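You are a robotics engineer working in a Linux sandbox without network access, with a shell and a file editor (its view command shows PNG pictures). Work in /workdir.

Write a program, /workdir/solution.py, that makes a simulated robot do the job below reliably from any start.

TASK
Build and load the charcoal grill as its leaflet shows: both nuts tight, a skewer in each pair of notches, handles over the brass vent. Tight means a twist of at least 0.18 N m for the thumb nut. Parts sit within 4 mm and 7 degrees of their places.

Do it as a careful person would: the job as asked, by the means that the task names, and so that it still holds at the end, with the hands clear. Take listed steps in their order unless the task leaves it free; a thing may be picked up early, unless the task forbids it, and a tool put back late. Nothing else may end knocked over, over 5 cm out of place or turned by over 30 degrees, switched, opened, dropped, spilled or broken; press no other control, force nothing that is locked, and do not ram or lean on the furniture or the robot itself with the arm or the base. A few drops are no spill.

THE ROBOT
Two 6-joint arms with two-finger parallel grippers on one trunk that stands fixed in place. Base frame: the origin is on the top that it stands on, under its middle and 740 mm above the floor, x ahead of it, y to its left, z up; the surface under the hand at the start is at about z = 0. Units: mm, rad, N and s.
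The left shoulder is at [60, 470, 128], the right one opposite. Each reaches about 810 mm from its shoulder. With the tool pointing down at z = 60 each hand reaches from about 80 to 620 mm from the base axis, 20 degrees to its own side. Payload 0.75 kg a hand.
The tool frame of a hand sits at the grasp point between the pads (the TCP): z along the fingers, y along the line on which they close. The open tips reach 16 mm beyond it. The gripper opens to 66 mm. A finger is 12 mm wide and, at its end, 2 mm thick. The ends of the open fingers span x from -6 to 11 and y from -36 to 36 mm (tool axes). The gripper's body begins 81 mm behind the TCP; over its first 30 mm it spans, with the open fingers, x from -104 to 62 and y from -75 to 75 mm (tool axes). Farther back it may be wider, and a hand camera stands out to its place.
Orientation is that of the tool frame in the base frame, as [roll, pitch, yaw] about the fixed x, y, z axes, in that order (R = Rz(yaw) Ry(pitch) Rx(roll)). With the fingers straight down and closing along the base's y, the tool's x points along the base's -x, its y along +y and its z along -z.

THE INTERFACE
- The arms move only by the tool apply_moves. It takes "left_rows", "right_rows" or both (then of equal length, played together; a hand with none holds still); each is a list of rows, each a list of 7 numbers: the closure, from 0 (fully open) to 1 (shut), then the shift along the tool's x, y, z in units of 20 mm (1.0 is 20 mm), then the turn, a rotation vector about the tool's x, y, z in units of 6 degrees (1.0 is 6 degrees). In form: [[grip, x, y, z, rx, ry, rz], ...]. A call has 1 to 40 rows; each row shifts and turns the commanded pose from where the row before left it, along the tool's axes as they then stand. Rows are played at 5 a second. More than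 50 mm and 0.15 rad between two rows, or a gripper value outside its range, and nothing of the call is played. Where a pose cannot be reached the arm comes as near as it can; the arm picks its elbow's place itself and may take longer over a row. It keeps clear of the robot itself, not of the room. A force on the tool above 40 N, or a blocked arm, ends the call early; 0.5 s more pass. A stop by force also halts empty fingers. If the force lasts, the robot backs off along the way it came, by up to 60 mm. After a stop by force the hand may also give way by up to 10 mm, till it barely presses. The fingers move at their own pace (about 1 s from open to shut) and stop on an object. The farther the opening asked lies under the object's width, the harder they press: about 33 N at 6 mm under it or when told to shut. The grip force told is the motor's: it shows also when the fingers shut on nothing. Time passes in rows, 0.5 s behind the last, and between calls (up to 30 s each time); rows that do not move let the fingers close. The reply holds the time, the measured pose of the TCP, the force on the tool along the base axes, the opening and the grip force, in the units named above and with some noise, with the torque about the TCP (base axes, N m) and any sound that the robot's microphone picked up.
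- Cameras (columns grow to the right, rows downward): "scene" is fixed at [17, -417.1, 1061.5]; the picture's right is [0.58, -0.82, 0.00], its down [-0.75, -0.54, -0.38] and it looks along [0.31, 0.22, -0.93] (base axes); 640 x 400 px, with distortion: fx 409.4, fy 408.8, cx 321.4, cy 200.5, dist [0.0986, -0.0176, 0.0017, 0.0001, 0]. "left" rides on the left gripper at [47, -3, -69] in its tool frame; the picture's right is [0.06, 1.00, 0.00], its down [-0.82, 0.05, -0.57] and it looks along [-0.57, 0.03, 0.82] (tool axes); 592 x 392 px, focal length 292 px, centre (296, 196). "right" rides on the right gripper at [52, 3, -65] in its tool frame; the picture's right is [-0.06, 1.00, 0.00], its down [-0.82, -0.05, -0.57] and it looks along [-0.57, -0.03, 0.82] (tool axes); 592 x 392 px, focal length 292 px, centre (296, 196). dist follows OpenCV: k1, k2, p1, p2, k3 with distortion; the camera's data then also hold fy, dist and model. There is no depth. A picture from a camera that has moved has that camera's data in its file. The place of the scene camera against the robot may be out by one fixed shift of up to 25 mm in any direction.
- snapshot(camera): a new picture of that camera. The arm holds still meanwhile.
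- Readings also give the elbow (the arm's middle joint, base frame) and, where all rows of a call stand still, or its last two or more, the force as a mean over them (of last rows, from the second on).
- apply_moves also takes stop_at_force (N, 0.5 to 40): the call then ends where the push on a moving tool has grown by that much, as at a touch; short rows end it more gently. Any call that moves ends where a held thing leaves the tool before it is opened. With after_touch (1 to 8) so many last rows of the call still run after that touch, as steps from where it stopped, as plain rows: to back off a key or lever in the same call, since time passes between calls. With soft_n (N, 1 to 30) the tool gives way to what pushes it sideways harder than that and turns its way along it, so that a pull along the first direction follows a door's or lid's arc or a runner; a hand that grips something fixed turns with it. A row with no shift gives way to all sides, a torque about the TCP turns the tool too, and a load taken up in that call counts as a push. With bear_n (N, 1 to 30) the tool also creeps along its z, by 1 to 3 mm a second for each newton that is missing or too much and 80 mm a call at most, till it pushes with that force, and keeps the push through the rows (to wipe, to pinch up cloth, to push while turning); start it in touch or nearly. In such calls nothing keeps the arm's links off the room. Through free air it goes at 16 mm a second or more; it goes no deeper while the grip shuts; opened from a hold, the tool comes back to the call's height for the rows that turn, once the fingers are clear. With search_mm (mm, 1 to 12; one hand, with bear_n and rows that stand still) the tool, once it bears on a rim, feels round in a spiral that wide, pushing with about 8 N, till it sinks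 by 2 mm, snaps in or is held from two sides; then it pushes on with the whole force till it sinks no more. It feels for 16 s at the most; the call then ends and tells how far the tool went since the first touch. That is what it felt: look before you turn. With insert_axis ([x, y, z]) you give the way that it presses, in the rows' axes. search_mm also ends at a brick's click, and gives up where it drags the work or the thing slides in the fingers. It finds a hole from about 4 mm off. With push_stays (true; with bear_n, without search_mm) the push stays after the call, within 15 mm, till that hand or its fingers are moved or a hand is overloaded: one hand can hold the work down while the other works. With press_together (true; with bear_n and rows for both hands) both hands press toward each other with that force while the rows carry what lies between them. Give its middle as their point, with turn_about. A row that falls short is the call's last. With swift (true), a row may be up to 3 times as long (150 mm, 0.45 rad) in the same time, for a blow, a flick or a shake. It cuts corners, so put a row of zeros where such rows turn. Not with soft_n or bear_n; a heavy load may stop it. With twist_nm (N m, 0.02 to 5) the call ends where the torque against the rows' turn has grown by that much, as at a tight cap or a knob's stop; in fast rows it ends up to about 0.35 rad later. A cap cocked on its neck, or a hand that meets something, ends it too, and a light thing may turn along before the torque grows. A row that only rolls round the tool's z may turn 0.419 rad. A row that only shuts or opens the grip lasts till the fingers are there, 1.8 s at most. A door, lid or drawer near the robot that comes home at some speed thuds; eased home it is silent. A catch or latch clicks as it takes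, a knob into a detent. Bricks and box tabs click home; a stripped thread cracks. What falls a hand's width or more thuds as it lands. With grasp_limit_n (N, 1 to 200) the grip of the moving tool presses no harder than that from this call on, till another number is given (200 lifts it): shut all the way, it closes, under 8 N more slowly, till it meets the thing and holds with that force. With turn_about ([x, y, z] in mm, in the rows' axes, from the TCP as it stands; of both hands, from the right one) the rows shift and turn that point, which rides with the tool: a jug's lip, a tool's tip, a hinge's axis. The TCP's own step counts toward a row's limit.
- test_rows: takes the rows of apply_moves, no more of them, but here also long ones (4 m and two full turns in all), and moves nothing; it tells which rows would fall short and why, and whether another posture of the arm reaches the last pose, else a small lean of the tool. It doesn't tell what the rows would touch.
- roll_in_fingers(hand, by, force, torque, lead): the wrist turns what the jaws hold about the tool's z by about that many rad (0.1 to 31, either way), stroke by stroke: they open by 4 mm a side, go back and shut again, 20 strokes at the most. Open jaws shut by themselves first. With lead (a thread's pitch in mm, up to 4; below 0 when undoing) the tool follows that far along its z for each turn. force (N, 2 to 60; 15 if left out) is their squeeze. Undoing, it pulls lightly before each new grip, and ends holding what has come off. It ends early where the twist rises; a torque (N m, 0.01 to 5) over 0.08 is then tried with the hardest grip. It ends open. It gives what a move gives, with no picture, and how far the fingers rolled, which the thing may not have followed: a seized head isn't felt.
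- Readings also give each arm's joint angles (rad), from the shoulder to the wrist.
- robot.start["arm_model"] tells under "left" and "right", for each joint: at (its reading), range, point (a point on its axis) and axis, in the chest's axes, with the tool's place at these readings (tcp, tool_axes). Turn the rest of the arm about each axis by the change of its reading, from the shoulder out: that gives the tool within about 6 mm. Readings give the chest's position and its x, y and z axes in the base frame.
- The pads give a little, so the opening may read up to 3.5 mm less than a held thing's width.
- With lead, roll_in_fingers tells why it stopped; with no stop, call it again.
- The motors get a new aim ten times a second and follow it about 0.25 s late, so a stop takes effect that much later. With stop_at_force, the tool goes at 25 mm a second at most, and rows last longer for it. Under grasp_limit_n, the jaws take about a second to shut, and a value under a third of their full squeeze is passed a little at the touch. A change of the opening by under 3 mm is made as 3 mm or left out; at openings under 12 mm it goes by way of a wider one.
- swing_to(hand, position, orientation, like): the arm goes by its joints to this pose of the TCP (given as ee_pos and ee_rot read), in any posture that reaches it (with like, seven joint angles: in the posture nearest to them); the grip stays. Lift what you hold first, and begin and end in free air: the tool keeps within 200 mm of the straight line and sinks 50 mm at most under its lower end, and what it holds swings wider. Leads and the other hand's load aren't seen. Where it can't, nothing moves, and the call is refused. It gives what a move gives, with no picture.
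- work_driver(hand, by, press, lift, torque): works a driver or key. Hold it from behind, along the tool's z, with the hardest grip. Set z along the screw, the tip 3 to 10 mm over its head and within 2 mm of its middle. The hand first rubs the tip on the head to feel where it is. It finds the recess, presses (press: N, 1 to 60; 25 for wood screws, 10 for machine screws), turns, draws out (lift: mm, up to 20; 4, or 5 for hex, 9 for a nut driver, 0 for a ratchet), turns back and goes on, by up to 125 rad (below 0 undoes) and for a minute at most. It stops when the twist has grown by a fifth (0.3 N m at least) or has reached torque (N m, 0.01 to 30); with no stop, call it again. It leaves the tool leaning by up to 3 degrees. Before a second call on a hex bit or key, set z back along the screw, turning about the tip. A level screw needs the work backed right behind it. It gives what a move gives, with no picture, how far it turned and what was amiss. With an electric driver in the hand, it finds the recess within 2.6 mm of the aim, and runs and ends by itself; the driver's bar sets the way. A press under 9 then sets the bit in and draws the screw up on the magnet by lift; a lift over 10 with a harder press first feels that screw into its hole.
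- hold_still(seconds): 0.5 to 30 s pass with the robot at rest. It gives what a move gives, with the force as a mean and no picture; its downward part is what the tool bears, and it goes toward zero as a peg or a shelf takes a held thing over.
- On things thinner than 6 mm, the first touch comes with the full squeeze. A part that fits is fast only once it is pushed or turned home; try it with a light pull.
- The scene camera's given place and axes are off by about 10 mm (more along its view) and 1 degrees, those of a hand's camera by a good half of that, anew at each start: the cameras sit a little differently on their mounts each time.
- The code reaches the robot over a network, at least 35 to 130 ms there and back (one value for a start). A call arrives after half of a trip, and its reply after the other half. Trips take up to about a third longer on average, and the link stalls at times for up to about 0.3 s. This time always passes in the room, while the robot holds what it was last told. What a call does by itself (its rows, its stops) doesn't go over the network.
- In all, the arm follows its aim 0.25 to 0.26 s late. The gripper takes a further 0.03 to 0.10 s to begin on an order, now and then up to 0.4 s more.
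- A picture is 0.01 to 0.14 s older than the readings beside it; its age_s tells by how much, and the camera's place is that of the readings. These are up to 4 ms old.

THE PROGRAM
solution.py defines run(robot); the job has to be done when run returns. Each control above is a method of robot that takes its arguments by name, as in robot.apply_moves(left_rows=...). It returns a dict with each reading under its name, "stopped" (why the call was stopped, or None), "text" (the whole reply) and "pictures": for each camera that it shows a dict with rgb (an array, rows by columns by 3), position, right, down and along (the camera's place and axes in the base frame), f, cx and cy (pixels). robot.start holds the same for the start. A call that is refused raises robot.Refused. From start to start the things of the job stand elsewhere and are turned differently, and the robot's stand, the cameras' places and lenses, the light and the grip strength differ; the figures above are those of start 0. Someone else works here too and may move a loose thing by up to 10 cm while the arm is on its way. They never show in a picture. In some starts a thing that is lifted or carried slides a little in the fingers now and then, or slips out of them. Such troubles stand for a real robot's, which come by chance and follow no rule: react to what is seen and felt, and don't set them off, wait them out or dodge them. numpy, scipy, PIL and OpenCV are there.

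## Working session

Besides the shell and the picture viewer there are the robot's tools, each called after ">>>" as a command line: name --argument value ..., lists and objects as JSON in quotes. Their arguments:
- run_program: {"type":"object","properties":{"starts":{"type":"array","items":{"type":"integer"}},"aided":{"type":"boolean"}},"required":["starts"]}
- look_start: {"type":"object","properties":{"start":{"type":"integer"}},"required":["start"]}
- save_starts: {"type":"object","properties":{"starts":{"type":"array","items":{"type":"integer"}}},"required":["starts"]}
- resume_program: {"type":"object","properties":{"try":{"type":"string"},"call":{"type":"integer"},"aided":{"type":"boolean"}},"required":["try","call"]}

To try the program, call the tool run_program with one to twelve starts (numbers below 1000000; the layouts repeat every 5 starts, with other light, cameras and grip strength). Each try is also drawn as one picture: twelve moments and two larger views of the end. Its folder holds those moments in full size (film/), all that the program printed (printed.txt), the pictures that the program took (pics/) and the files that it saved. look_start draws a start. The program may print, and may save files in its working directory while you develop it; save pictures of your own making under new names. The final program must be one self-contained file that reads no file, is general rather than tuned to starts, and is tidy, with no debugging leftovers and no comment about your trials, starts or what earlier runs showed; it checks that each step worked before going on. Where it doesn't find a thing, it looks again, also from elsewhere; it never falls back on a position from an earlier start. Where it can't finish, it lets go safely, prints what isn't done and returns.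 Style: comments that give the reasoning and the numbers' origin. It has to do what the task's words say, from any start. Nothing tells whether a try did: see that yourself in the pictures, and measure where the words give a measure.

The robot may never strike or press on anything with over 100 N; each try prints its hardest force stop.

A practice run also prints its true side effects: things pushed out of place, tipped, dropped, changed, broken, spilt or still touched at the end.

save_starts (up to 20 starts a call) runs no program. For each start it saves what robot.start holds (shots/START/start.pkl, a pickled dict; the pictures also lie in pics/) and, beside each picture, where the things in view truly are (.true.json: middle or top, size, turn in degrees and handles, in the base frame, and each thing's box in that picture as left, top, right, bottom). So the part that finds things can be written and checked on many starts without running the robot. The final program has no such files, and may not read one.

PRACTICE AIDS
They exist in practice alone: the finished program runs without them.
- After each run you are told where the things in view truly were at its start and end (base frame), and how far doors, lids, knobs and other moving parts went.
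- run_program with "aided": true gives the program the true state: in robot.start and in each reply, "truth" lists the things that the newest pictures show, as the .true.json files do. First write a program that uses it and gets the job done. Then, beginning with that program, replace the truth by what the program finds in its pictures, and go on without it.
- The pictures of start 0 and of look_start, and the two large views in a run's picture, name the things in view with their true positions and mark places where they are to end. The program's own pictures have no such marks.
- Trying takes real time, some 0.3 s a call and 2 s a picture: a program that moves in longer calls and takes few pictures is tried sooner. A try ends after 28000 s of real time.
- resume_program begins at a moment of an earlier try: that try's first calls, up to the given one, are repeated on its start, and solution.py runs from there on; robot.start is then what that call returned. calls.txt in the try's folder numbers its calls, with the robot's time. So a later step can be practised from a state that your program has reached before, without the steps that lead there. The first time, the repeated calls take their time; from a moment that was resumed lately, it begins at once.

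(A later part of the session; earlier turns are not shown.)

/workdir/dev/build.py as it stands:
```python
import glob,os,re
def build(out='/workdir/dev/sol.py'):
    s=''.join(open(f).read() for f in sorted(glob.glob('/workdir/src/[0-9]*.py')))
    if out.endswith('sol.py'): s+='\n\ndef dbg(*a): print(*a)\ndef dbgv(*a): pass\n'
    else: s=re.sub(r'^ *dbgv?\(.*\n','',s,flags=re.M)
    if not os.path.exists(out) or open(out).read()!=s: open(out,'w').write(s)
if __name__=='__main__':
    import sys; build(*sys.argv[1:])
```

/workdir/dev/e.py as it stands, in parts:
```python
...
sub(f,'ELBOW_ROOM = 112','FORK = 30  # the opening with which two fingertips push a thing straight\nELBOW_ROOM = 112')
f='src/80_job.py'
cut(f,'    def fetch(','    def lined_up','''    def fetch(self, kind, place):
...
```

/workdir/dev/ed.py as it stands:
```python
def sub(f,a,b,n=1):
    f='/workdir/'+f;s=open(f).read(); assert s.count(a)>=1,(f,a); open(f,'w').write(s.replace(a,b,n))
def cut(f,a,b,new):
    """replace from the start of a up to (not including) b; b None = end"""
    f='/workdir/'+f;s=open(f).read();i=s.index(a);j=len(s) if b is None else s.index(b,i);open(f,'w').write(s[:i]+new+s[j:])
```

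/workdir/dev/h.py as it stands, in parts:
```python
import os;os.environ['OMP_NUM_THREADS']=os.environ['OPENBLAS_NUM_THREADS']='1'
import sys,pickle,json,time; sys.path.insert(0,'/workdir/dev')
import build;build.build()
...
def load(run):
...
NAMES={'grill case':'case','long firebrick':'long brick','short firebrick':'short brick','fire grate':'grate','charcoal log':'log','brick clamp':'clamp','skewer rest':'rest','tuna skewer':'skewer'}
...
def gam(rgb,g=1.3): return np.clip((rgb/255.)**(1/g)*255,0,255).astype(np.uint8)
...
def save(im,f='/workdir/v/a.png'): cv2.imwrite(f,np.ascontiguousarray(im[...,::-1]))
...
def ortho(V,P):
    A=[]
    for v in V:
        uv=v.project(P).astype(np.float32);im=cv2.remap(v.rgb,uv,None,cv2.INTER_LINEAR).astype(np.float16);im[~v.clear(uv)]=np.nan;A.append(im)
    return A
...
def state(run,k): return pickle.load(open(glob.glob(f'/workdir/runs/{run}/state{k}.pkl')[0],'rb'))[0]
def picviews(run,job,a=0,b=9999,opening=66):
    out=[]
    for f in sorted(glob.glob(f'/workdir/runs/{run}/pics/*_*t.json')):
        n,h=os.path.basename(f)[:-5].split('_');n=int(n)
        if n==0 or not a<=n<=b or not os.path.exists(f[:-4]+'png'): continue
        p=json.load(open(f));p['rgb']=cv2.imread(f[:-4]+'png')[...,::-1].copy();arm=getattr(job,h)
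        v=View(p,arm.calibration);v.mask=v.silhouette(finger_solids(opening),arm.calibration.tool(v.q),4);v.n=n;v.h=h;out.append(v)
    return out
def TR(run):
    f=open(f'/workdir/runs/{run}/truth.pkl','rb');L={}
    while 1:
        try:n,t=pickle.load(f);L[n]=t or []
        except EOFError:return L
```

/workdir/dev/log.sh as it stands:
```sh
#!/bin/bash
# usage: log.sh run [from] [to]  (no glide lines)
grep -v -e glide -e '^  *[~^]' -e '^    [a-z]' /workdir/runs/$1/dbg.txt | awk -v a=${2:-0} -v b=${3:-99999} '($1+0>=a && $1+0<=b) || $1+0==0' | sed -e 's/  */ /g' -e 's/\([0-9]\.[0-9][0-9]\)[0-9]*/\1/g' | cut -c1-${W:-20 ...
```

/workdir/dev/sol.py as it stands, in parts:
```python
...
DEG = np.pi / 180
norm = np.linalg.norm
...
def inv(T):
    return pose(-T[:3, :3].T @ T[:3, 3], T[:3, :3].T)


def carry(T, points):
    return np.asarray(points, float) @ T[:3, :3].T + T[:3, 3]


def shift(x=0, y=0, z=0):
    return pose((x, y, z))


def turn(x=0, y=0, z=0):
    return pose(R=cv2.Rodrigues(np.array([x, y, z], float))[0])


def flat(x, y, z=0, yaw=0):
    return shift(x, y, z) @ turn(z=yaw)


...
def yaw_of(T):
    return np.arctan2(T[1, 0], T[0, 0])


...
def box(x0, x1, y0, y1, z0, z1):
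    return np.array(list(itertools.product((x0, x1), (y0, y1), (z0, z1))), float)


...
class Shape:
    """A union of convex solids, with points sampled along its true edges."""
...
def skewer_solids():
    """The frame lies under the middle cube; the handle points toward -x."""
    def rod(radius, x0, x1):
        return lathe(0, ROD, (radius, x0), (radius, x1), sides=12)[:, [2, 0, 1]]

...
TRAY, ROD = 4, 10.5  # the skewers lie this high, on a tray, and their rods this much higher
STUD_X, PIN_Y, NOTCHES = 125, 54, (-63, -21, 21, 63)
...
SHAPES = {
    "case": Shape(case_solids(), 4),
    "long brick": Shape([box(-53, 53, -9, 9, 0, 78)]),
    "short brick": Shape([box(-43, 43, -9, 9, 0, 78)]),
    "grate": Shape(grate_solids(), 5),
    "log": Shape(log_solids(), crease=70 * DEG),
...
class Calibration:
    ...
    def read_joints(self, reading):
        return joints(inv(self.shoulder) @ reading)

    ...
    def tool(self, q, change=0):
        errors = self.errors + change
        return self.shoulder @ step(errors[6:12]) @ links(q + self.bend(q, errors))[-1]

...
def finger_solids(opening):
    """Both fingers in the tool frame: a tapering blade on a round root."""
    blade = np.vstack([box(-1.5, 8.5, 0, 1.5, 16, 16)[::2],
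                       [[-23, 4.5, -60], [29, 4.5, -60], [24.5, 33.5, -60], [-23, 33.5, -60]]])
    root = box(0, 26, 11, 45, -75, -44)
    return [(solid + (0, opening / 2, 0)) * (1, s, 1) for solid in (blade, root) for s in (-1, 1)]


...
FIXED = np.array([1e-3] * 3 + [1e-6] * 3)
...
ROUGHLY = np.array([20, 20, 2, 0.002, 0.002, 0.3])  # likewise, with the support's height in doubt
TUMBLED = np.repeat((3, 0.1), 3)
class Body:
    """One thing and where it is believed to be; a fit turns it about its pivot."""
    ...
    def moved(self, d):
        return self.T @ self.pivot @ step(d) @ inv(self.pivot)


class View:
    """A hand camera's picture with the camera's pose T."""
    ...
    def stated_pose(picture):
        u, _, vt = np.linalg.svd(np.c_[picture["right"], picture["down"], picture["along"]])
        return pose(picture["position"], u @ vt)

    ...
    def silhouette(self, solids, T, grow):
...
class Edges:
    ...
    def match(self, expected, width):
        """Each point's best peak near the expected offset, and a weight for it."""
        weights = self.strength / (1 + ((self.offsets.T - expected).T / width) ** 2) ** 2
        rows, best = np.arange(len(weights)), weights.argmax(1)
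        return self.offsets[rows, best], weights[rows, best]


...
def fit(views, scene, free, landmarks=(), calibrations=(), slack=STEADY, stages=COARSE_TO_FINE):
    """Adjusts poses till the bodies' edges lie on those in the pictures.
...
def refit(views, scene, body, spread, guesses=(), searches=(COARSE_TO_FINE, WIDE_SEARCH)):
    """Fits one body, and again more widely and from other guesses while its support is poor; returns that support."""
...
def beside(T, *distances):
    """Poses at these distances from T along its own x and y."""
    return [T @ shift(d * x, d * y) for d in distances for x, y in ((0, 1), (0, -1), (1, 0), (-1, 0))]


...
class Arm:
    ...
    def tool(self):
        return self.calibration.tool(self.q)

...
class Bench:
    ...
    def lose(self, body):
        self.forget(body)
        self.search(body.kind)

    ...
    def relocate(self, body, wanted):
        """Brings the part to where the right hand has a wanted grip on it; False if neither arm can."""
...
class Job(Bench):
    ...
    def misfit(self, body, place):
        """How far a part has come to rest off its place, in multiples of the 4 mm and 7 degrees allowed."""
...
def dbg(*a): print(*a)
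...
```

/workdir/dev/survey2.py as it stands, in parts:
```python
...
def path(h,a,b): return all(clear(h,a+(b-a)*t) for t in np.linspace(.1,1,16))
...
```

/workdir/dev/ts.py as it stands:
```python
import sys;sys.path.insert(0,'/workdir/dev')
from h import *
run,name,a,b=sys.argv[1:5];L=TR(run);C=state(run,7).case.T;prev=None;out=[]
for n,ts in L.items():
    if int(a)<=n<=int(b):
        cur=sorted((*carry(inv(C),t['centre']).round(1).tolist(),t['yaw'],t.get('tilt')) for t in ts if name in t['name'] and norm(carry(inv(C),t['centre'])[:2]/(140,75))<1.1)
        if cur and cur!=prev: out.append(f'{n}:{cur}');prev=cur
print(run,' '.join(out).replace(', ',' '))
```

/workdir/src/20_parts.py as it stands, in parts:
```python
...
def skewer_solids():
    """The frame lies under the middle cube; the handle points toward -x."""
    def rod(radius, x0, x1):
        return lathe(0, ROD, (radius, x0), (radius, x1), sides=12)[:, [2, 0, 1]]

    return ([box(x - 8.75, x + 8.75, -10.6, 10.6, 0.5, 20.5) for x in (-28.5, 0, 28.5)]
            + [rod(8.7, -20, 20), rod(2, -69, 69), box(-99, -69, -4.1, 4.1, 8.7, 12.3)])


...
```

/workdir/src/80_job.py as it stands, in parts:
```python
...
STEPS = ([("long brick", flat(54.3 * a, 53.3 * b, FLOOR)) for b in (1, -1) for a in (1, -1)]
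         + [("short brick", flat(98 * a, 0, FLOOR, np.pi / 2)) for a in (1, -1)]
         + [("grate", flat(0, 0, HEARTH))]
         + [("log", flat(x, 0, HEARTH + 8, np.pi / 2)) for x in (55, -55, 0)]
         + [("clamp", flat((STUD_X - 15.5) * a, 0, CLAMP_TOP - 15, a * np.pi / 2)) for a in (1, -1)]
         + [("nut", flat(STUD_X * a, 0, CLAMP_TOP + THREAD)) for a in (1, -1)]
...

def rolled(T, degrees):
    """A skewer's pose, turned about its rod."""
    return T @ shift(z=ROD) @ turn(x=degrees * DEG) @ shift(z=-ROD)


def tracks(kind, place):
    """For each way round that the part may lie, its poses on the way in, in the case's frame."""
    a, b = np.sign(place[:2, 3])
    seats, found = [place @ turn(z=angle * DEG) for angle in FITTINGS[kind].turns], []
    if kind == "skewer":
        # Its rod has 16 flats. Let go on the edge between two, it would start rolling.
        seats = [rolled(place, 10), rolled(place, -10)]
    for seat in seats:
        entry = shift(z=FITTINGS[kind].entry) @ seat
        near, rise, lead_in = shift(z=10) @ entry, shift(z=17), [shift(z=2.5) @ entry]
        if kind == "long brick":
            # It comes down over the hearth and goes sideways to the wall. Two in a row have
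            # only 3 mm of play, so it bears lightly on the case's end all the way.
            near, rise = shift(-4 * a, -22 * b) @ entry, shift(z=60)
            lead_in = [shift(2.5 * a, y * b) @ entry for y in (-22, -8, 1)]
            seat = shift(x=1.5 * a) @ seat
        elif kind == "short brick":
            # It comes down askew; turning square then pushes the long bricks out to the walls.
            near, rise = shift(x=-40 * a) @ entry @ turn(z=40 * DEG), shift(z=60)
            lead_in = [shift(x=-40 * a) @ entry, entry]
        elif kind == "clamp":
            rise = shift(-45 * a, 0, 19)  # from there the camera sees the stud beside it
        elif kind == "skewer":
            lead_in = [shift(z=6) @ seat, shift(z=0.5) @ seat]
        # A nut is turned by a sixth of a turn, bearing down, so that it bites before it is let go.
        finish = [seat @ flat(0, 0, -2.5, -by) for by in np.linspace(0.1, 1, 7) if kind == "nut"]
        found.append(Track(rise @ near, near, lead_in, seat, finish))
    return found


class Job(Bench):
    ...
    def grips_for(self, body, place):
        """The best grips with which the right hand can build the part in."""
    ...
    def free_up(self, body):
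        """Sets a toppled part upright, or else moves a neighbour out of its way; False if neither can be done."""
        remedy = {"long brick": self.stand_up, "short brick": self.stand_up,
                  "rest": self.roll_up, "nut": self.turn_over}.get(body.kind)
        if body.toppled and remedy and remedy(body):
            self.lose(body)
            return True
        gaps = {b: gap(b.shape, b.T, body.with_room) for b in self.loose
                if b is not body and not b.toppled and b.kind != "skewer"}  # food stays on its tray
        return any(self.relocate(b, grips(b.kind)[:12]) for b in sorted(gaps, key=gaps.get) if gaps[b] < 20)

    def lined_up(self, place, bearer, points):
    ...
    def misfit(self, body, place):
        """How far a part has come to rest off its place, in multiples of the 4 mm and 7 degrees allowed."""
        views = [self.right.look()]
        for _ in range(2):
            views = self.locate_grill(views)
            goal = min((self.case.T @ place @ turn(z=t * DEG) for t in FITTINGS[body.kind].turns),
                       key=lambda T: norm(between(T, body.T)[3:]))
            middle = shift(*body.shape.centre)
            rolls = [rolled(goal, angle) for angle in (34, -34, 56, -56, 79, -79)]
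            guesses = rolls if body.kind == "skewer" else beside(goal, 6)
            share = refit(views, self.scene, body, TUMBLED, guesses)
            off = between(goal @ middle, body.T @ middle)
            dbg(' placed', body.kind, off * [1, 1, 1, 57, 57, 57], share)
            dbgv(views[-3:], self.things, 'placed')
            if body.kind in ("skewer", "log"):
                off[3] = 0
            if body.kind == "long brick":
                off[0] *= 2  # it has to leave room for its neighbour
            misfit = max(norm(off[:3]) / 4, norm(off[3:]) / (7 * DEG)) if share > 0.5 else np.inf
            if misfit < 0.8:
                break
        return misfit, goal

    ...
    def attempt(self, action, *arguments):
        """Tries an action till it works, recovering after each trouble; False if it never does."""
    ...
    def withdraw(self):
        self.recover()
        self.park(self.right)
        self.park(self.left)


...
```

View /workdir/v/a.png

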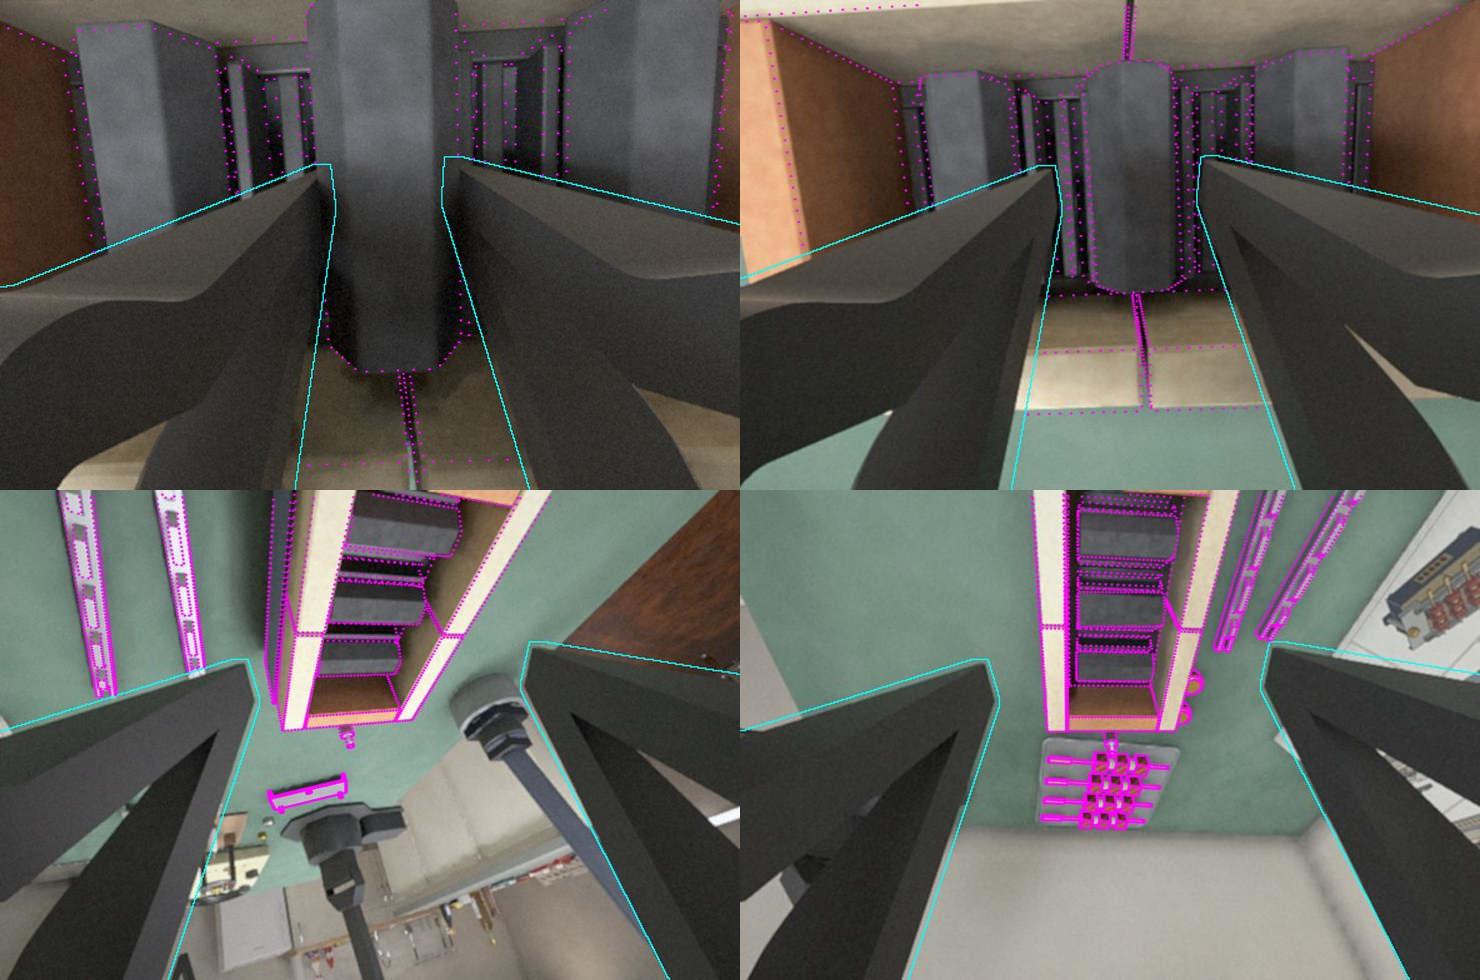

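```bash
cd /workdir && cat > dev/lg.py <<'E'
from h import *
import re
for run in sys.argv[1:]:
    job=state(run,0);out=[]
    V=[(f,json.load(open(f)),getattr(job,f[:-5].split('_')[-1]).calibration) for f in sorted(glob.glob(f'/workdir/runs/{run}/pics/*_right.json'))];V=[(c.read_joints(View.stated_pose(p)@inv(c.mount)),f,p,c) for f,p,c in V]
    for l in open(f'/workdir/runs/{run}/dbg.txt'):
        m=re.match(r'(\d+) +placed log',l)
        if not m: continue
        views=[]
        for k in range(3):
            D=pickle.load(open(f'/workdir/runs/{run}/v/{int(m[1]):04d}_placed{k}.pkl','rb'))
            _,f,p,c=min(V,key=lambda v:norm(v[0]-D['q']));v=View(dict(p,rgb=cv2.imread(f[:-4]+'png')[...,::-1].copy()),c)
            v.mask=v.silhouette(finger_solids(66 if k else 35),c.tool(v.q),4);views.append(v)
        S=[Body(*b) for b in D['B']];b=[b for b in S if b.kind=='log' and b.T[2,3]>40][-1];T=b.T;b.pivot=shift(*b.shape.centre)
        s=refit(views,S,b,TUMBLED,[b.moved((0,0,0,r*DEG,0,0)) for r in(16,-16)])
        out.append((round(np.degrees(np.arcsin(b.T[2,1]))),round(float(s),2)))
    print(run,out,flush=True)
E
timeout 500 python dev/lg.py 071_start{55,56,57,58,60,61,62,63,64,69} 051_start{39,45,46,48,49,50,51,52,53,54,59}
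```

```text
071_start55 [(2, 0.9), (-3, 0.89), (5, 0.82)]
071_start56 [(5, 0.84), (0, 0.83), (-1, 0.94)]
071_start57 [(3, 0.84), (-1, 0.78), (-1, 0.92)]
071_start58 [(4, 0.86), (0, 0.74), (7, 0.89)]
071_start60 [(6, 0.88), (-2, 0.92), (4, 0.82)]
071_start61 [(-2, 0.82), (-2, 0.75), (19, 0.75)]
071_start62 [(-3, 0.88), (1, 0.82), (-7, 0.7)]
071_start63 [(1, 0.84), (10, 0.88), (0, 0.89)]
071_start64 [(0, 0.73), (-1, 0.72), (1, 0.84)]
071_start69 [(-2, 0.76), (-5, 0.83), (0, 0.81)]
051_start39 [(7, 0.87), (0, 0.76), (6, 0.85)]
051_start45 [(-1, 0.8), (2, 0.86), (-5, 0.88)]
051_start46 [(-1, 0.89), (3, 0.88), (1, 0.87)]
051_start48 [(1, 0.89), (1, 0.85), (2, 0.91)]
051_start49 [(-2, 0.89), (0, 0.85), (2, 0.89)]
051_start50 [(2, 0.89), (-3, 0.81), (1, 0.88)]
051_start51 [(0, 0.9), (1, 0.86), (8, 0.89)]
051_start52 [(-6, 0.89), (-1, 0.86), (-2, 0.85)]
051_start53 [(2, 0.88), (5, 0.87), (6, 0.93), (-3, 0.87), (1, 0.89)]
051_start54 [(0, 0.86), (-3, 0.83), (-1, 0.82)]
051_start59 [(-1, 0.85), (4, 0.87), (0, 0.88)]
```

```bash
cd /workdir/dev && cat > /tmp/e1.py <<'E'
import sys; sys.path.insert(0,'/workdir/dev')
from ed import *
sub('src/80_job.py','''def rolled(T, degrees):
    """A skewer's pose, turned about its rod."""
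    return T @ shift(z=ROD) @ turn(x=degrees * DEG) @ shift(z=-ROD)
''','''def rolled(kind, T, *degrees):
    """A part's poses when turned about its long axis by these angles, either way."""
    middle = shift(*SHAPES[kind].centre)
    return [T @ middle @ turn(x=way * angle * DEG) @ inv(middle) for angle in degrees for way in (1, -1)]
''')
sub('src/80_job.py','seats = [rolled(place, 10), rolled(place, -10)]','seats = rolled(kind, place, 10)')
sub('src/80_job.py','''            rolls = [rolled(goal, angle) for angle in (34, -34, 56, -56, 79, -79)]
            guesses = rolls if body.kind == "skewer" else beside(goal, 6)
            share = refit(views, self.scene, body, TUMBLED, guesses)
''','''            rolls = rolled(body.kind, goal, *{"skewer": (34, 56, 79), "log": (16,)}.get(body.kind, ()))
            share = refit(views, self.scene, body, TUMBLED, rolls + beside(goal, 6))
''')
sub('src/80_job.py','''            if body.kind in ("skewer", "log"):
                off[3] = 0
''','''            # A skewer turns freely on its rod, and a log's roll is measured only to about 6 degrees.
            off[3] *= {"skewer": 0, "log": 7 / (7 + 6)}.get(body.kind, 1)
''')
sub('src/80_job.py','''            self.lose(body)
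        if misfit > 2''','''            self.lose(body)
        elif misfit > 1 and kind == "log":
            # Wedged against a rib, it would keep its roll in the fingers; the table lays it flat again.
            body.T = flat(*carry(body.T, body.shape.centre) - body.shape.centre, yaw_of(body.T))
            self.relocate(body, self.grips_for(body, place))
        if misfit > 2''')
E
python /tmp/e1.py && python build.py && echo "071_start61 10" > resume.txt && cat > patch.py <<'E'
from h import *
def main(job,robot):
    log=job.built.pop();job.loose.append(log);job.placed=log
    job.attempt(job.install,*STEPS[9])
    for k in range(10,20): job.attempt(job.install,*STEPS[k])
    job.withdraw();robot.snapshot(camera='scene')
E
```

```text
(no output)
```

>>> resume_program --try "071_start61" --call 481 --aided true

```text
start 61: the program ran to its end; ended at 2052 s after 499 calls; force stops 0; side effects: none; picture: runs/076_start61/film.png
truly, at the start (base frame, mm): grill case middle [286.0, -145.0, 53.0], turned -78.0 degrees; long firebrick middle [182.0, 18.0, 39.0], turned 6.0 degrees; long firebrick middle [187.0, 81.0, 39.0], turned -29.0 degrees; long firebrick middle [460.0, 85.0, 39.0], turned -5.0 degrees; long firebrick middle [365.0, 133.0, 39.0], turned 1.0 degrees; short firebrick middle [159.0, 186.0, 39.0], turned 18.0 degrees; short firebrick middle [437.0, 221.0, 39.0], turned -21.0 degrees; fire grate middle [527.0, -400.0, 9.0], turned -82.0 degrees; charcoal log middle [496.0, 6.0, 13.0], turned 5.0 degrees; charcoal log middle [504.0, -94.0, 13.0], turned 5.0 degrees; charcoal log middle [515.0, -245.0, 13.0], turned 20.0 degrees; brick clamp middle [172.0, 288.0, 14.0], turned -65.0 degrees; brick clamp middle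 [382.0, 326.0, 14.0], turned -87.0 degrees; skewer rest middle [401.0, -82.0, 10.0], turned -79.0 degrees; skewer rest middle [458.0, -57.0, 10.0], turned -88.0 degrees; tuna skewer middle [350.0, -379.0, 15.0], turned -85.0 degrees
truly, at the end (base frame, mm): grill case middle [286.0, -145.0, 53.0], turned -78.0 degrees; long firebrick middle [348.0, -187.0, 55.0], turned 102.0 degrees; long firebrick middle [327.0, -81.0, 55.0], turned -78.0 degrees; long firebrick middle [223.0, -103.0, 55.0], turned -78.0 degrees; long firebrick middle [245.0, -209.0, 55.0], turned 102.0 degrees; short firebrick middle [306.0, -241.0, 55.0], turned 12.0 degrees; short firebrick middle [267.0, -50.0, 55.0], turned -168.0 degrees; fire grate middle [285.0, -147.0, 49.0], turned -78.0 degrees; charcoal log middle [286.0, -145.0, 61.0], turned -79.0 degrees; charcoal log middle [276.0, -93.0, 60.0], turned -78.0 degrees; charcoal log middle [299.0, -200.0, 60.0], turned -78.0 degrees; brick clamp middle [309.0, -252.0, 95.0], turned -78.0 degrees; brick clamp middle [264.0, -38.0, 95.0], turned 102.0 degrees; skewer rest middle [339.0, -135.0, 107.0], turned -78.0 degrees; skewer rest middle [234.0, -157.0, 107.0], turned -78.0 degrees; tuna skewer middle [258.0, -87.0, 110.0], turned -78.0 degrees
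```

```bash
cd /workdir && W=130 bash dev/log.sh 076_start61 | grep -E "placed|TROUBLE|log|clamp \[|spot|Error" | grep -v -E "(check|hold) clamp"; python dev/ts.py 076_start61 log 481 560
```

```text
486 placed log [ 0.5 -1.4 2. 6.3 -1.3 -0.9] 0.87
498 spot [120. 0.] -120
541 placed clamp [ 0.7 -0. 0.3 -1. -0.4 -0.2] 0.88
553 spot [120. 0.] -120
595 placed clamp [-0.6 -0.4 0.7 -0.8 0.1 0.1] 0.88
682 clamp [ 306.5 -254.5 82.3]
688 clamp [ 0.7 0.2 -0. -0. -0. -0.1]
779 clamp [263. -39.8 82.3]
785 clamp [-0.3 -0.5 0. -0. 0. -0.1]
823 placed rest [-0.5 -0.2 -0.6 -1.5 0. -0.2] 0.77
859 placed rest [-1.1 -0.6 -0.6 0.7 -0.1 0. ] 0.84
887 placed skewer [-0.7 -0.7 -0.2 7.8 0.2 0.3] 0.74
915 placed skewer [-1.2 -2.8 -0.1 8.9 -0.1 0.4] 0.82
944 placed skewer [ -2.3 -1. 0.4 -13.2 0.2 0.5] 0.82
974 placed skewer [ -2.5 -0.5 0.2 -11.6 0.2 0.6] 0.71Traceback (most recent call last):
  File "/workdir/dev/ts.py", line 3, in <module>
    run,name,a,b=sys.argv[1:5];L=TR(run);C=state(run,7).case.T;prev=None;out=[]
                                           ~~~~~^^^^^^^
  File "/workdir/dev/h.py", line 87, in state
    def state(run,k): return pickle.load(open(glob.glob(f'/workdir/runs/{run}/state{k}.pkl')[0],'rb'))[0]
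                                              ~~~~~~~~~~~~~~~~~~~~~~~~~~~~~~~~~~~~~~~~~~~~~~^^^
IndexError: list index out of range
```

```bash
cd /workdir && cat > dev/skt.py <<'E'
from h import *
A=[]
for r in sys.argv[1:]:
    L=TR(r);D={};case=None;lg={}
    for n in sorted(L):
        for t in L[n]:
            if t['name']=='grill case': case=flat(*t['centre'][:2],0,t['yaw']*DEG)
        for t in L[n]:
            if t['name']=='charcoal log' and 55<t['centre'][2]<66: lg[round(carry(inv(case),t['centre'])[0]/55)]=t.get('tilt')
            if t['name']=='tuna skewer' and 108<t['centre'][2]<112:
                c=carry(inv(case),t['centre']);k=np.argmin(abs(np.array(NOTCHES)-c[0]))
                if abs(c[0])<70 and abs(c[1])<30: D[k]=(round(c[0]-NOTCHES[k],1),round(c[1]+15,1),t.get('tilt'))
    print(r,[tuple(map(float,v)) for v in D.values()],list(lg.values()));A+=list(D.values())
A=np.array(A);print(len(A),A.mean(0),A.std(0))
E
python dev/skt.py 076_start61 071_start{55,56,57,58,60,61,62,63,64,69} 051_start{39,46,48,49,50,51,53,54,59}
```

```text
076_start61 [(0.4, -0.3, 11.0), (2.4, -0.5, 11.0), (1.2, -1.0, 11.0)] [16, 0, 0]
071_start55 [(1.0, 3.0, 11.0)] [0, 0, 0]
071_start56 [(0.7, 0.6, 11.0), (0.4, -0.1, 11.0)] [0, 0, 0]
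071_start57 [(-0.7, 1.0, 11.0), (-1.0, -1.2, 11.0)] [0, 0, 0]
071_start58 [(0.9, 0.4, 11.0)] [0, 0, 0]
071_start60 [(1.0, 3.0, 11.0)] [0, 0, 0]
071_start61 [(0.4, -0.3, 11.0)] [0, 0, 16]
071_start62 [(0.5, 0.2, 11.0), (0.9, 0.1, 11.0), (0.5, -1.2, 11.0)] [0, 0, 0]
071_start63 [(-0.1, -1.3, 11.0)] [0, 0, 0]
071_start64 [(-0.4, 0.6, 11.0)] [0, 0, 0]
071_start69 [(0.5, 0.2, 11.0)] [0, 0, 0]
051_start39 [(1.4, 0.3, 11.0), (0.9, 0.1, 11.0)] [0, 0, 0]
051_start46 [(0.4, -0.3, 11.0), (-0.8, -0.8, 11.0)] [60, 0, 0]
051_start48 [(1.4, 0.3, 11.0)] [0, 0, 0]
051_start49 [(1.6, -0.7, 11.0), (1.0, -0.9, 11.0)] [0, 0, 0]
051_start50 [(-0.0, 1.0, 11.0)] [0, 0, 0]
051_start51 [(1.6, 0.4, 11.0)] [0, 0, 0]
051_start53 [(1.1, -0.6, 11.0)] [0, 0, 0]
051_start54 [(0.6, -0.8, 11.0)] [0, 0, 0]
051_start59 [(-0.5, 0.0, 11.0)] [0, 0, 0]
29 [ 0.6   0.04 11.  ] [0.77 1.02 0.  ]
```

```bash
cd /workdir && for r in 071_start55 071_start60; do a=$(grep "STEP 16" runs/$r/dbg.txt | cut -d' ' -f1); b=$(grep "STEP 18" runs/$r/dbg.txt | cut -d' ' -f1); W=110 bash dev/log.sh $r $a $b | grep -v -e grill -e sight | cut -d'[' -f1-3 | sed 's/\[(.*//'; done; W=110 bash dev/log.sh 076_start61 887 915 | grep -v -e grill -e sight| sed 's/\[(.*//'; grep -h "placed skewer" runs/071_*/dbg.txt runs/051_*/dbg.txt | sed -e 's/.*\[//' | awk '{printf "%s,%s ", $1,$2}'
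```

```text
900 placed rest [ 0.1 0.8 -0.8 1.4 -0.1 0.6] 0.90
900 == STEP 16 skewer t 1909.4 real 2581 cpu 121
900 grip right 22 [25. 0.] [-80. 0. 5.]
904 check skewer [-0.6 0.2 0. -0. -0. 0. ] 
906 check skewer [ 0. -0.2 0. -0. -0. 0. ] 
909 gripped skewer 8.1
911 hold skewer [ 0. -0. 0. -0. -0. -0.] 0.66 0.72 8.1
914 hold skewer [ 0. -0. 0. 0. -0. -0.] 0.67 0.7 8.1
916 hold skewer [-0. -0. -0. -0. 0. -0.] 0.6 0.67 8.1
916 pins [-54. -0.3 9. ] [54. -0. 9.]
919 led in [-0.1 0.4 0.7 0. 0. 0. ]
920 lowered 0 0 0.35 [ 0.4 -0.2 0.4 -0. 0. 0. ] 8.1
921 hold skewer [-0. -0. -0. -0. 0. -0.] 0.72 0.66 8.1
929 placed skewer [ 1.4 -0.3 -0.6 7.8 -0.2 -0. ] 0.83
929 == STEP 17 skewer t 1965.8 real 2644 cpu 123
929 grip right 22 [7. 3.] [-80. 0. 5.]
933 check skewer [-0.5 -0.3 -0. -0. -0. 0. ] 
935 check skewer [ 1.3 -0.1 -0. -0. 0. -0. ] 
938 gripped skewer 7.8
940 hold skewer [-0. -0. -0. -0. 0. 0.] 0.67 0.72 7.8
943 hold skewer [-0. -0. -0. -0. 0. -0.] 0.72 0.77 7.8
945 hold skewer [-0. -0. -0. -0. 0. 0.] 0.7 0.8 7.8
945 pins [-54. 0. 9.] [54. -0. 9.]
948 led in [ 0.5 -0. 0.9 0. -0. 0. ]
949 lowered 0 0 0.38 [ 0.3 -0.5 0.5 0. -0. 0. ] 7.8
950 hold skewer [-0. -0. -0. -0. 0. 0.] 0.68 0.81 7.8
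958 placed skewer [ 0.4 -1.9 -0.5 56.9 -0.2 -0.3] 0.83
958 == STEP 18 skewer t 2025.3 real 2716 cpu 126
958 grip right 22 [-0. 0.] [-80. 0. 5.]
905 placed rest [-0.6 -0.3 -0.5 0.6 0.1 0.4] 0.84
905 == STEP 16 skewer t 1907.4 real 2620 cpu 124
905 grip right 22 [15. 6.] [-80. 0. 5.]
909 check skewer [-0.7 -0.2 0. -0. -0. -0. ] 
911 check skewer [-0.7 -0.4 0. 0. -0. -0. ] 
913 gripped skewer 7.4
915 hold skewer [ 0. -0. 0. -0. -0. 0.] 0.6 0.64 7.4
918 hold skewer [ 0. -0. 0. 0. -0. -0.] 0.63 0.62 7.4
920 hold skewer [ 0. -0. 0. 0. -0. -0.] 0.53 0.63 7.4
920 pins [-54. -0.3 9. ] [54. -0.2 9. ]
923 led in [-0.7 0.2 0.4 -0. 0. 0. ]
924 lowered 0 0 0.24 [-0.1 -0.1 0.3 -0. 0. 0. ] 7.4
925 hold skewer [ 0. -0. 0. 0. -0. 0.] 0.68 0.7 7.4
933 placed skewer [ 0.5 -0.2 -0.7 10.5 0.1 0.4] 0.87
933 == STEP 17 skewer t 1959.7 real 2681 cpu 127
933 grip right 22 [7. 0.] [-80. 0. 5.]
937 check skewer [-0.3 0.2 -0. -0. -0. 0. ] 
939 check skewer [ 1. 0.3 0. -0. 0. 0. ] 
941 gripped skewer 7.3
943 hold skewer [-0. 0. -0. 0. 0. 0.] 0.69 0.64 7.3
946 hold skewer [-0. 0. -0. 0. 0. 0.] 0.74 0.75 7.3
948 hold skewer [-0. -0. -0. -0. 0. 0.] 0.72 0.68 7.3
948 pins [-54. -0.8 9. ] [54. -0.2 9. ]
951 led in [-0.1 -0. 0.3 -0. 0. 0. ]
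952 lowered 0 0 0.44 [ 0.5 0.1 0.4 0. -0. -0. ] 7.3
953 hold skewer [-0. -0. -0. -0. 0. 0.] 0.71 0.65 7.3
961 placed skewer [-0.1 -0.3 -0.2 9.2 0.3 0.3] 0.84
961 == STEP 18 skewer t 2014.9 real 2742 cpu 129
961 grip right 22 [-0. 0.] [-80. 0. 5.]
887 placed skewer [-0.7 -0.7 -0.2 7.8 0.2 0.3] 0.74
887 grip right 22 [7. 0.] [-80. 0. 5.]
891 check skewer [ 1.4 0.3 -0. -0. 0. 0. ] 
893 check skewer [ 0.7 -0.3 0. 0. -0. 0. ] 
896 gripped skewer 7.6
898 hold skewer [ 0. -0. 0. 0. -0. -0.] 0.65 0.8 7.6
901 hold skewer [-0. -0. 0. 0. 0. -0.] 0.69 0.68 7.6
903 hold skewer [ 0. -0. 0. 0. -0. -0.] 0.7 0.71 7.6
903 pins [-54. -2.2 9. ] [54. -0.8 9. ]
905 led in [ 0.4 -0.4 0.5 -0. -0. -0. ]
906 lowered 0 0 0.10 [ 0.2 -0.6 0.2 -0. -0. 0. ] 7.6
907 hold skewer [-0. -0. 0. 0. 0. -0.] 0.66 0.67 7.6
915 placed skewer [-1.2 -2.8 -0.1 8.9 -0.1 0.4] 0.82
915 grip right 22 [-0. 0.] [-80. 0. 5.]
1.4,-0.3 0.4,-1.9 0.7,0.7 -0.8,0.6 -0.4,-0.2 -1.7,-0. -0.4,0.4 -2.4,-0.1 0.7,0.3 -1.9,0. -0.6,0.3 -0.4,1.2 0.2,-0.4 -2.,-1.4 -1.5,-1. -1.7,-0.5 0.5,-0.2 -0.1,-0.3 -1.6,-0.2 -1.4,0.3 -1.3,-0.7 -0.8,-1. -1.6,-0.3 -1.6,-0.5 -0.3,-0.6 -0.3,-0.9 -1.8,-0.7 -1.6,0.9 -1.2,-0.1 -0.6,0. -1.,0.5 -0.1,0.1 -0.9,0.4 0.3,0.1 -3.3,0.7 -3.4,0.5 -2.4,0.2 -1.5,0.2 -1.,0.2 -0.6,-0.3 -1.9,-0.5 -0.8,-0.6 -1.7,-0.1 -1.1,1. -1.1,1.3 -2.,-0.3 -1.1,0.2 -0.9,0.9 -1.7,0.7 -1.4,-1.6 -1.8,-1.5 -0.7,-1.6 -1.6,-0.6 -1.9,-1.4 -1.7,-0.8 -1.1,-1.1 -1.,-1.1 -0.2,-0. -0.5,-0.6 0.3,-0.1 -1.5,-0.1 -0.1,-0.6 -2.8,-0.4 -0.2,-0.2 -2.,0.2 -1.5,-0.5 -1.2,-0.5 -1.8,-0.7 -0.6,-1.2 -1.2,-0.5 -1.6,0.5 -0.8,-1.1 -2.,0. -0.3,0.1 -1.8,0.2 -1.3,-1.5 -2.5,0.6 
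```

```bash
cd /workdir && python - <<'E'
import json
D=json.load(open('shots/0/pics/000_scene.true.json'))
print({k:v for k,v in D.items() if k!='things'})
for t in D['things']:
    if t['name'] in('tuna skewer','grill case'): print(t)
E
cat > dev/sko.py <<'E'
from h import *
A=[]
for r in sys.argv[1:]:
    job=state(r,0);L=TR(r);seen={}
    for n in sorted(L):
        if n<70:
            for t in L[n]: seen[(t['name'],*t['centre'])]=t
    off=[];sk=[]
    for t in seen.values():
        if t['name'] not in NAMES: continue
        k=NAMES[t['name']];c=np.array(t['centre'])
        b=min((b for b in job.things if b.kind==k),key=lambda b:norm(b.T[:2,3]-c[:2]))
        if k=='skewer': sk.append((b,c))
        elif norm(c[:2]-b.T[:2,3])<12: off.append([*b.T[:2,3],*(c[:2]-b.T[:2,3])])
    off=np.array(off);x,y=off[:,:2].T;o=np.ones(len(x))
    p=np.linalg.lstsq(np.r_[np.c_[o,0*o,x,-y],np.c_[0*o,o,y,x]],np.r_[off[:,2],off[:,3]],rcond=None)[0]
    for b,c in sk:
        x,y=b.T[:2,3];d=c[:2]-b.T[:2,3]-[p[0]+p[2]*x-p[3]*y,p[1]+p[2]*y+p[3]*x];A.append(d@b.T[:2,:2])
    print(r,A[-1])
print(np.median(A,axis=0),np.std(A,axis=0),len(A))
E
python dev/sko.py 071_start{55,56,57,58,60,61,62,63,64,69}
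```

```text
{'time_s': 0.0}
{'name': 'grill case', 'centre': [248.0, -140.0, 53.0], 'size': [272.0, 131.0, 106.0], 'yaw': -90.0, 'tilt': 0, 'foot_top_z': [0.0, 107.0], 'box': [232, 174, 330, 263]}
{'name': 'tuna skewer', 'centre': [254.0, -392.0, 15.0], 'size': [23.0, 168.0, 21.0], 'yaw': -65.0, 'tilt': 0, 'foot_top_z': [4.0, 25.0], 'box': [356, 239, 369, 283]}
071_start55 [-14.82  -0.25]
071_start56 [-13.86  -1.16]
071_start57 [-14.46   1.36]
071_start58 [-12.65   0.61]
071_start60 [-13.65  -0.43]
071_start61 [-13.09   1.97]
071_start62 [-13.36   0.05]
071_start63 [-12.82   0.61]
071_start64 [-12.92   0.39]
071_start69 [-13.48   1.75]
[-13.56   0.5 ] [0.7  0.83] 14
```

View /workdir/runs/076_start61/film.png

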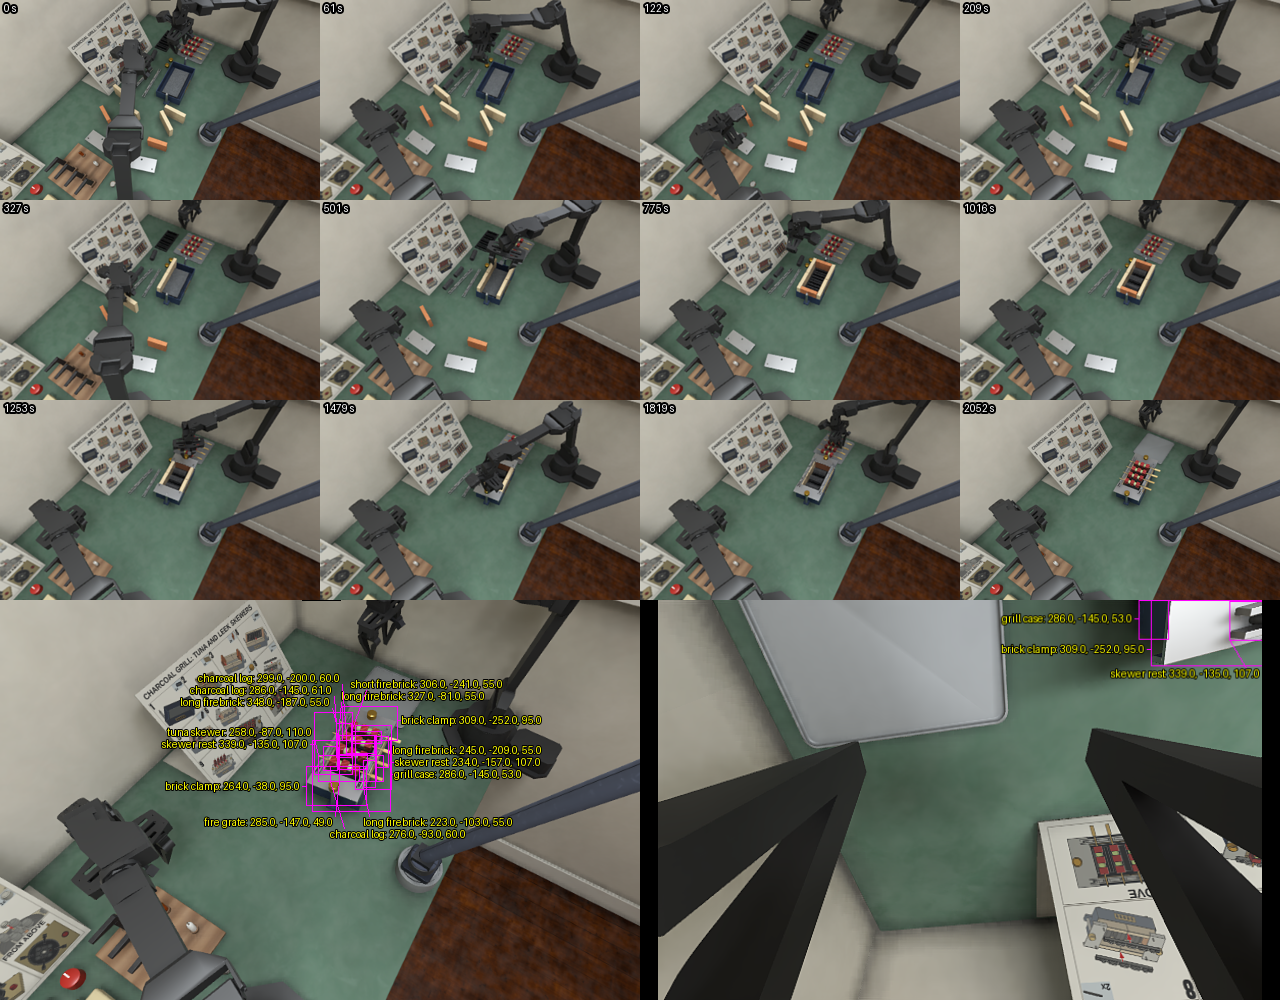

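```bash
cd /workdir && cat > dev/sks.py <<'E'
from h import *
import re
food=Shape(skewer_solids()[:4]);X,Y=np.meshgrid(np.arange(-110,80,.125),np.arange(-14,14,.125));acc={z:[] for z in(10.5,12.3,20.5)}
for run in sys.argv[1:]:
    job=state(run,0);V=picviews(run,job,1,66)
    for b in job.loose:
        if b.kind!='skewer': continue
        f=Body('skewer',b.T,shape=food);others=[o for o in job.scene if o is not b]
        fit(V,others,{f:ROUGHLY},slack=FIXED)
        for v in V:
            eye=carry(inv(f.T),v.T[:3,3])
            if norm(eye[:2])>0.6*eye[2]: continue
            for z in acc: acc[z]+=ortho([v],carry(f.T,np.dstack([X,Y,0*X+z])))
ims=[np.nanmean(np.array(a,np.float32),0) for a in acc.values()]
im=gam(np.nan_to_num(np.vstack(ims)),1.0).copy()
for x in(-100,-98,-70,-68,-37.25,-19.75,-8.75,8.75,19.75,37.25,68,70,72):
    for k in range(3): cv2.line(im,(int((x+110)*8),224*k),(int((x+110)*8),224*k+(80 if abs(x)>60 else 25)),(255,0,255))
save(im);print(len(acc[10.5]))
E
timeout 500 python dev/sks.py 071_start{55,56,57,58,60,61,62,63}
```

```text
141
```

View /workdir/v/a.png

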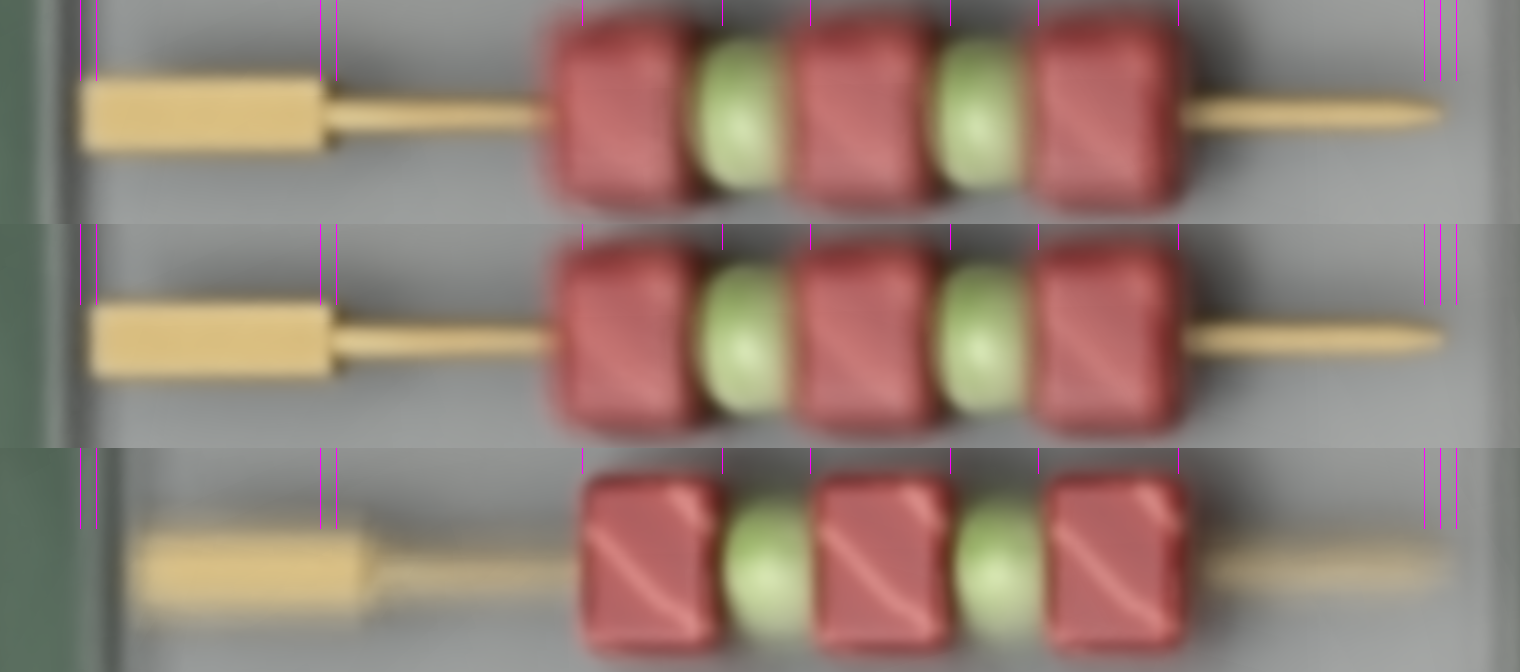

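```bash
cd /workdir/dev && cat > /tmp/e1.py <<'E'
import sys; sys.path.insert(0,'/workdir/dev')
from ed import *
sub('src/20_parts.py','for x in (-28.5, 0, 28.5)]','for x in (-29, 0, 29)]')
sub('src/20_parts.py','rod(2, -69, 69), box(-99, -69,','rod(2, -68.5, 69.5), box(-98.5, -68.5,')
E
python /tmp/e1.py && python build.py && cat > patch.py <<'E'
from h import *
def main(job,robot):
    log=job.built.pop();job.loose.append(log);job.placed=log
    def once(body,place):
        del job.misfit;m,g=job.misfit(body,place);return 1.5,g
    job.misfit=once
    job.attempt(job.install,*STEPS[9])
    job.withdraw();robot.snapshot(camera='scene')
E
```

```text
(no output)
```

>>> resume_program --try "071_start61" --call 481 --aided true

```text
start 61: the program ran to its end; ended at 1265 s after 120 calls; force stops 0; side effects: none; picture: runs/077_start61/film.png
truly, at the start (base frame, mm): grill case middle [286.0, -145.0, 53.0], turned -78.0 degrees; long firebrick middle [182.0, 18.0, 39.0], turned 6.0 degrees; long firebrick middle [187.0, 81.0, 39.0], turned -29.0 degrees; long firebrick middle [460.0, 85.0, 39.0], turned -5.0 degrees; long firebrick middle [365.0, 133.0, 39.0], turned 1.0 degrees; short firebrick middle [159.0, 186.0, 39.0], turned 18.0 degrees; short firebrick middle [437.0, 221.0, 39.0], turned -21.0 degrees; fire grate middle [527.0, -400.0, 9.0], turned -82.0 degrees; charcoal log middle [496.0, 6.0, 13.0], turned 5.0 degrees; charcoal log middle [504.0, -94.0, 13.0], turned 5.0 degrees; charcoal log middle [515.0, -245.0, 13.0], turned 20.0 degrees; brick clamp middle [172.0, 288.0, 14.0], turned -65.0 degrees; brick clamp middle [382.0, 326.0, 14.0], turned -87.0 degrees; skewer rest middle [401.0, -82.0, 10.0], turned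 -79.0 degrees; skewer rest middle [458.0, -57.0, 10.0], turned -88.0 degrees; tuna skewer middle [350.0, -379.0, 15.0], turned -85.0 degrees
truly, at the end (base frame, mm): grill case middle [286.0, -145.0, 53.0], turned -78.0 degrees; long firebrick middle [348.0, -188.0, 55.0], turned 102.0 degrees; long firebrick middle [327.0, -81.0, 55.0], turned -78.0 degrees; long firebrick middle [223.0, -103.0, 55.0], turned -78.0 degrees; long firebrick middle [245.0, -209.0, 55.0], turned 102.0 degrees; short firebrick middle [305.0, -241.0, 55.0], turned 12.0 degrees; short firebrick middle [267.0, -50.0, 55.0], turned -168.0 degrees; fire grate middle [283.0, -144.0, 49.0], turned -79.0 degrees; charcoal log middle [285.0, -144.0, 60.0], turned -78.0 degrees; charcoal log middle [275.0, -91.0, 60.0], turned -78.0 degrees; charcoal log middle [297.0, -196.0, 60.0], turned -79.0 degrees; brick clamp middle [172.0, 288.0, 14.0], turned -65.0 degrees; brick clamp middle [382.0, 326.0, 14.0], turned -87.0 degrees; skewer rest middle [401.0, -82.0, 10.0], turned -79.0 degrees; skewer rest middle [458.0, -57.0, 10.0], turned -88.0 degrees; tuna skewer middle [350.0, -379.0, 15.0], turned -85.0 degrees
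Trouble: a log was not where it had been.
```

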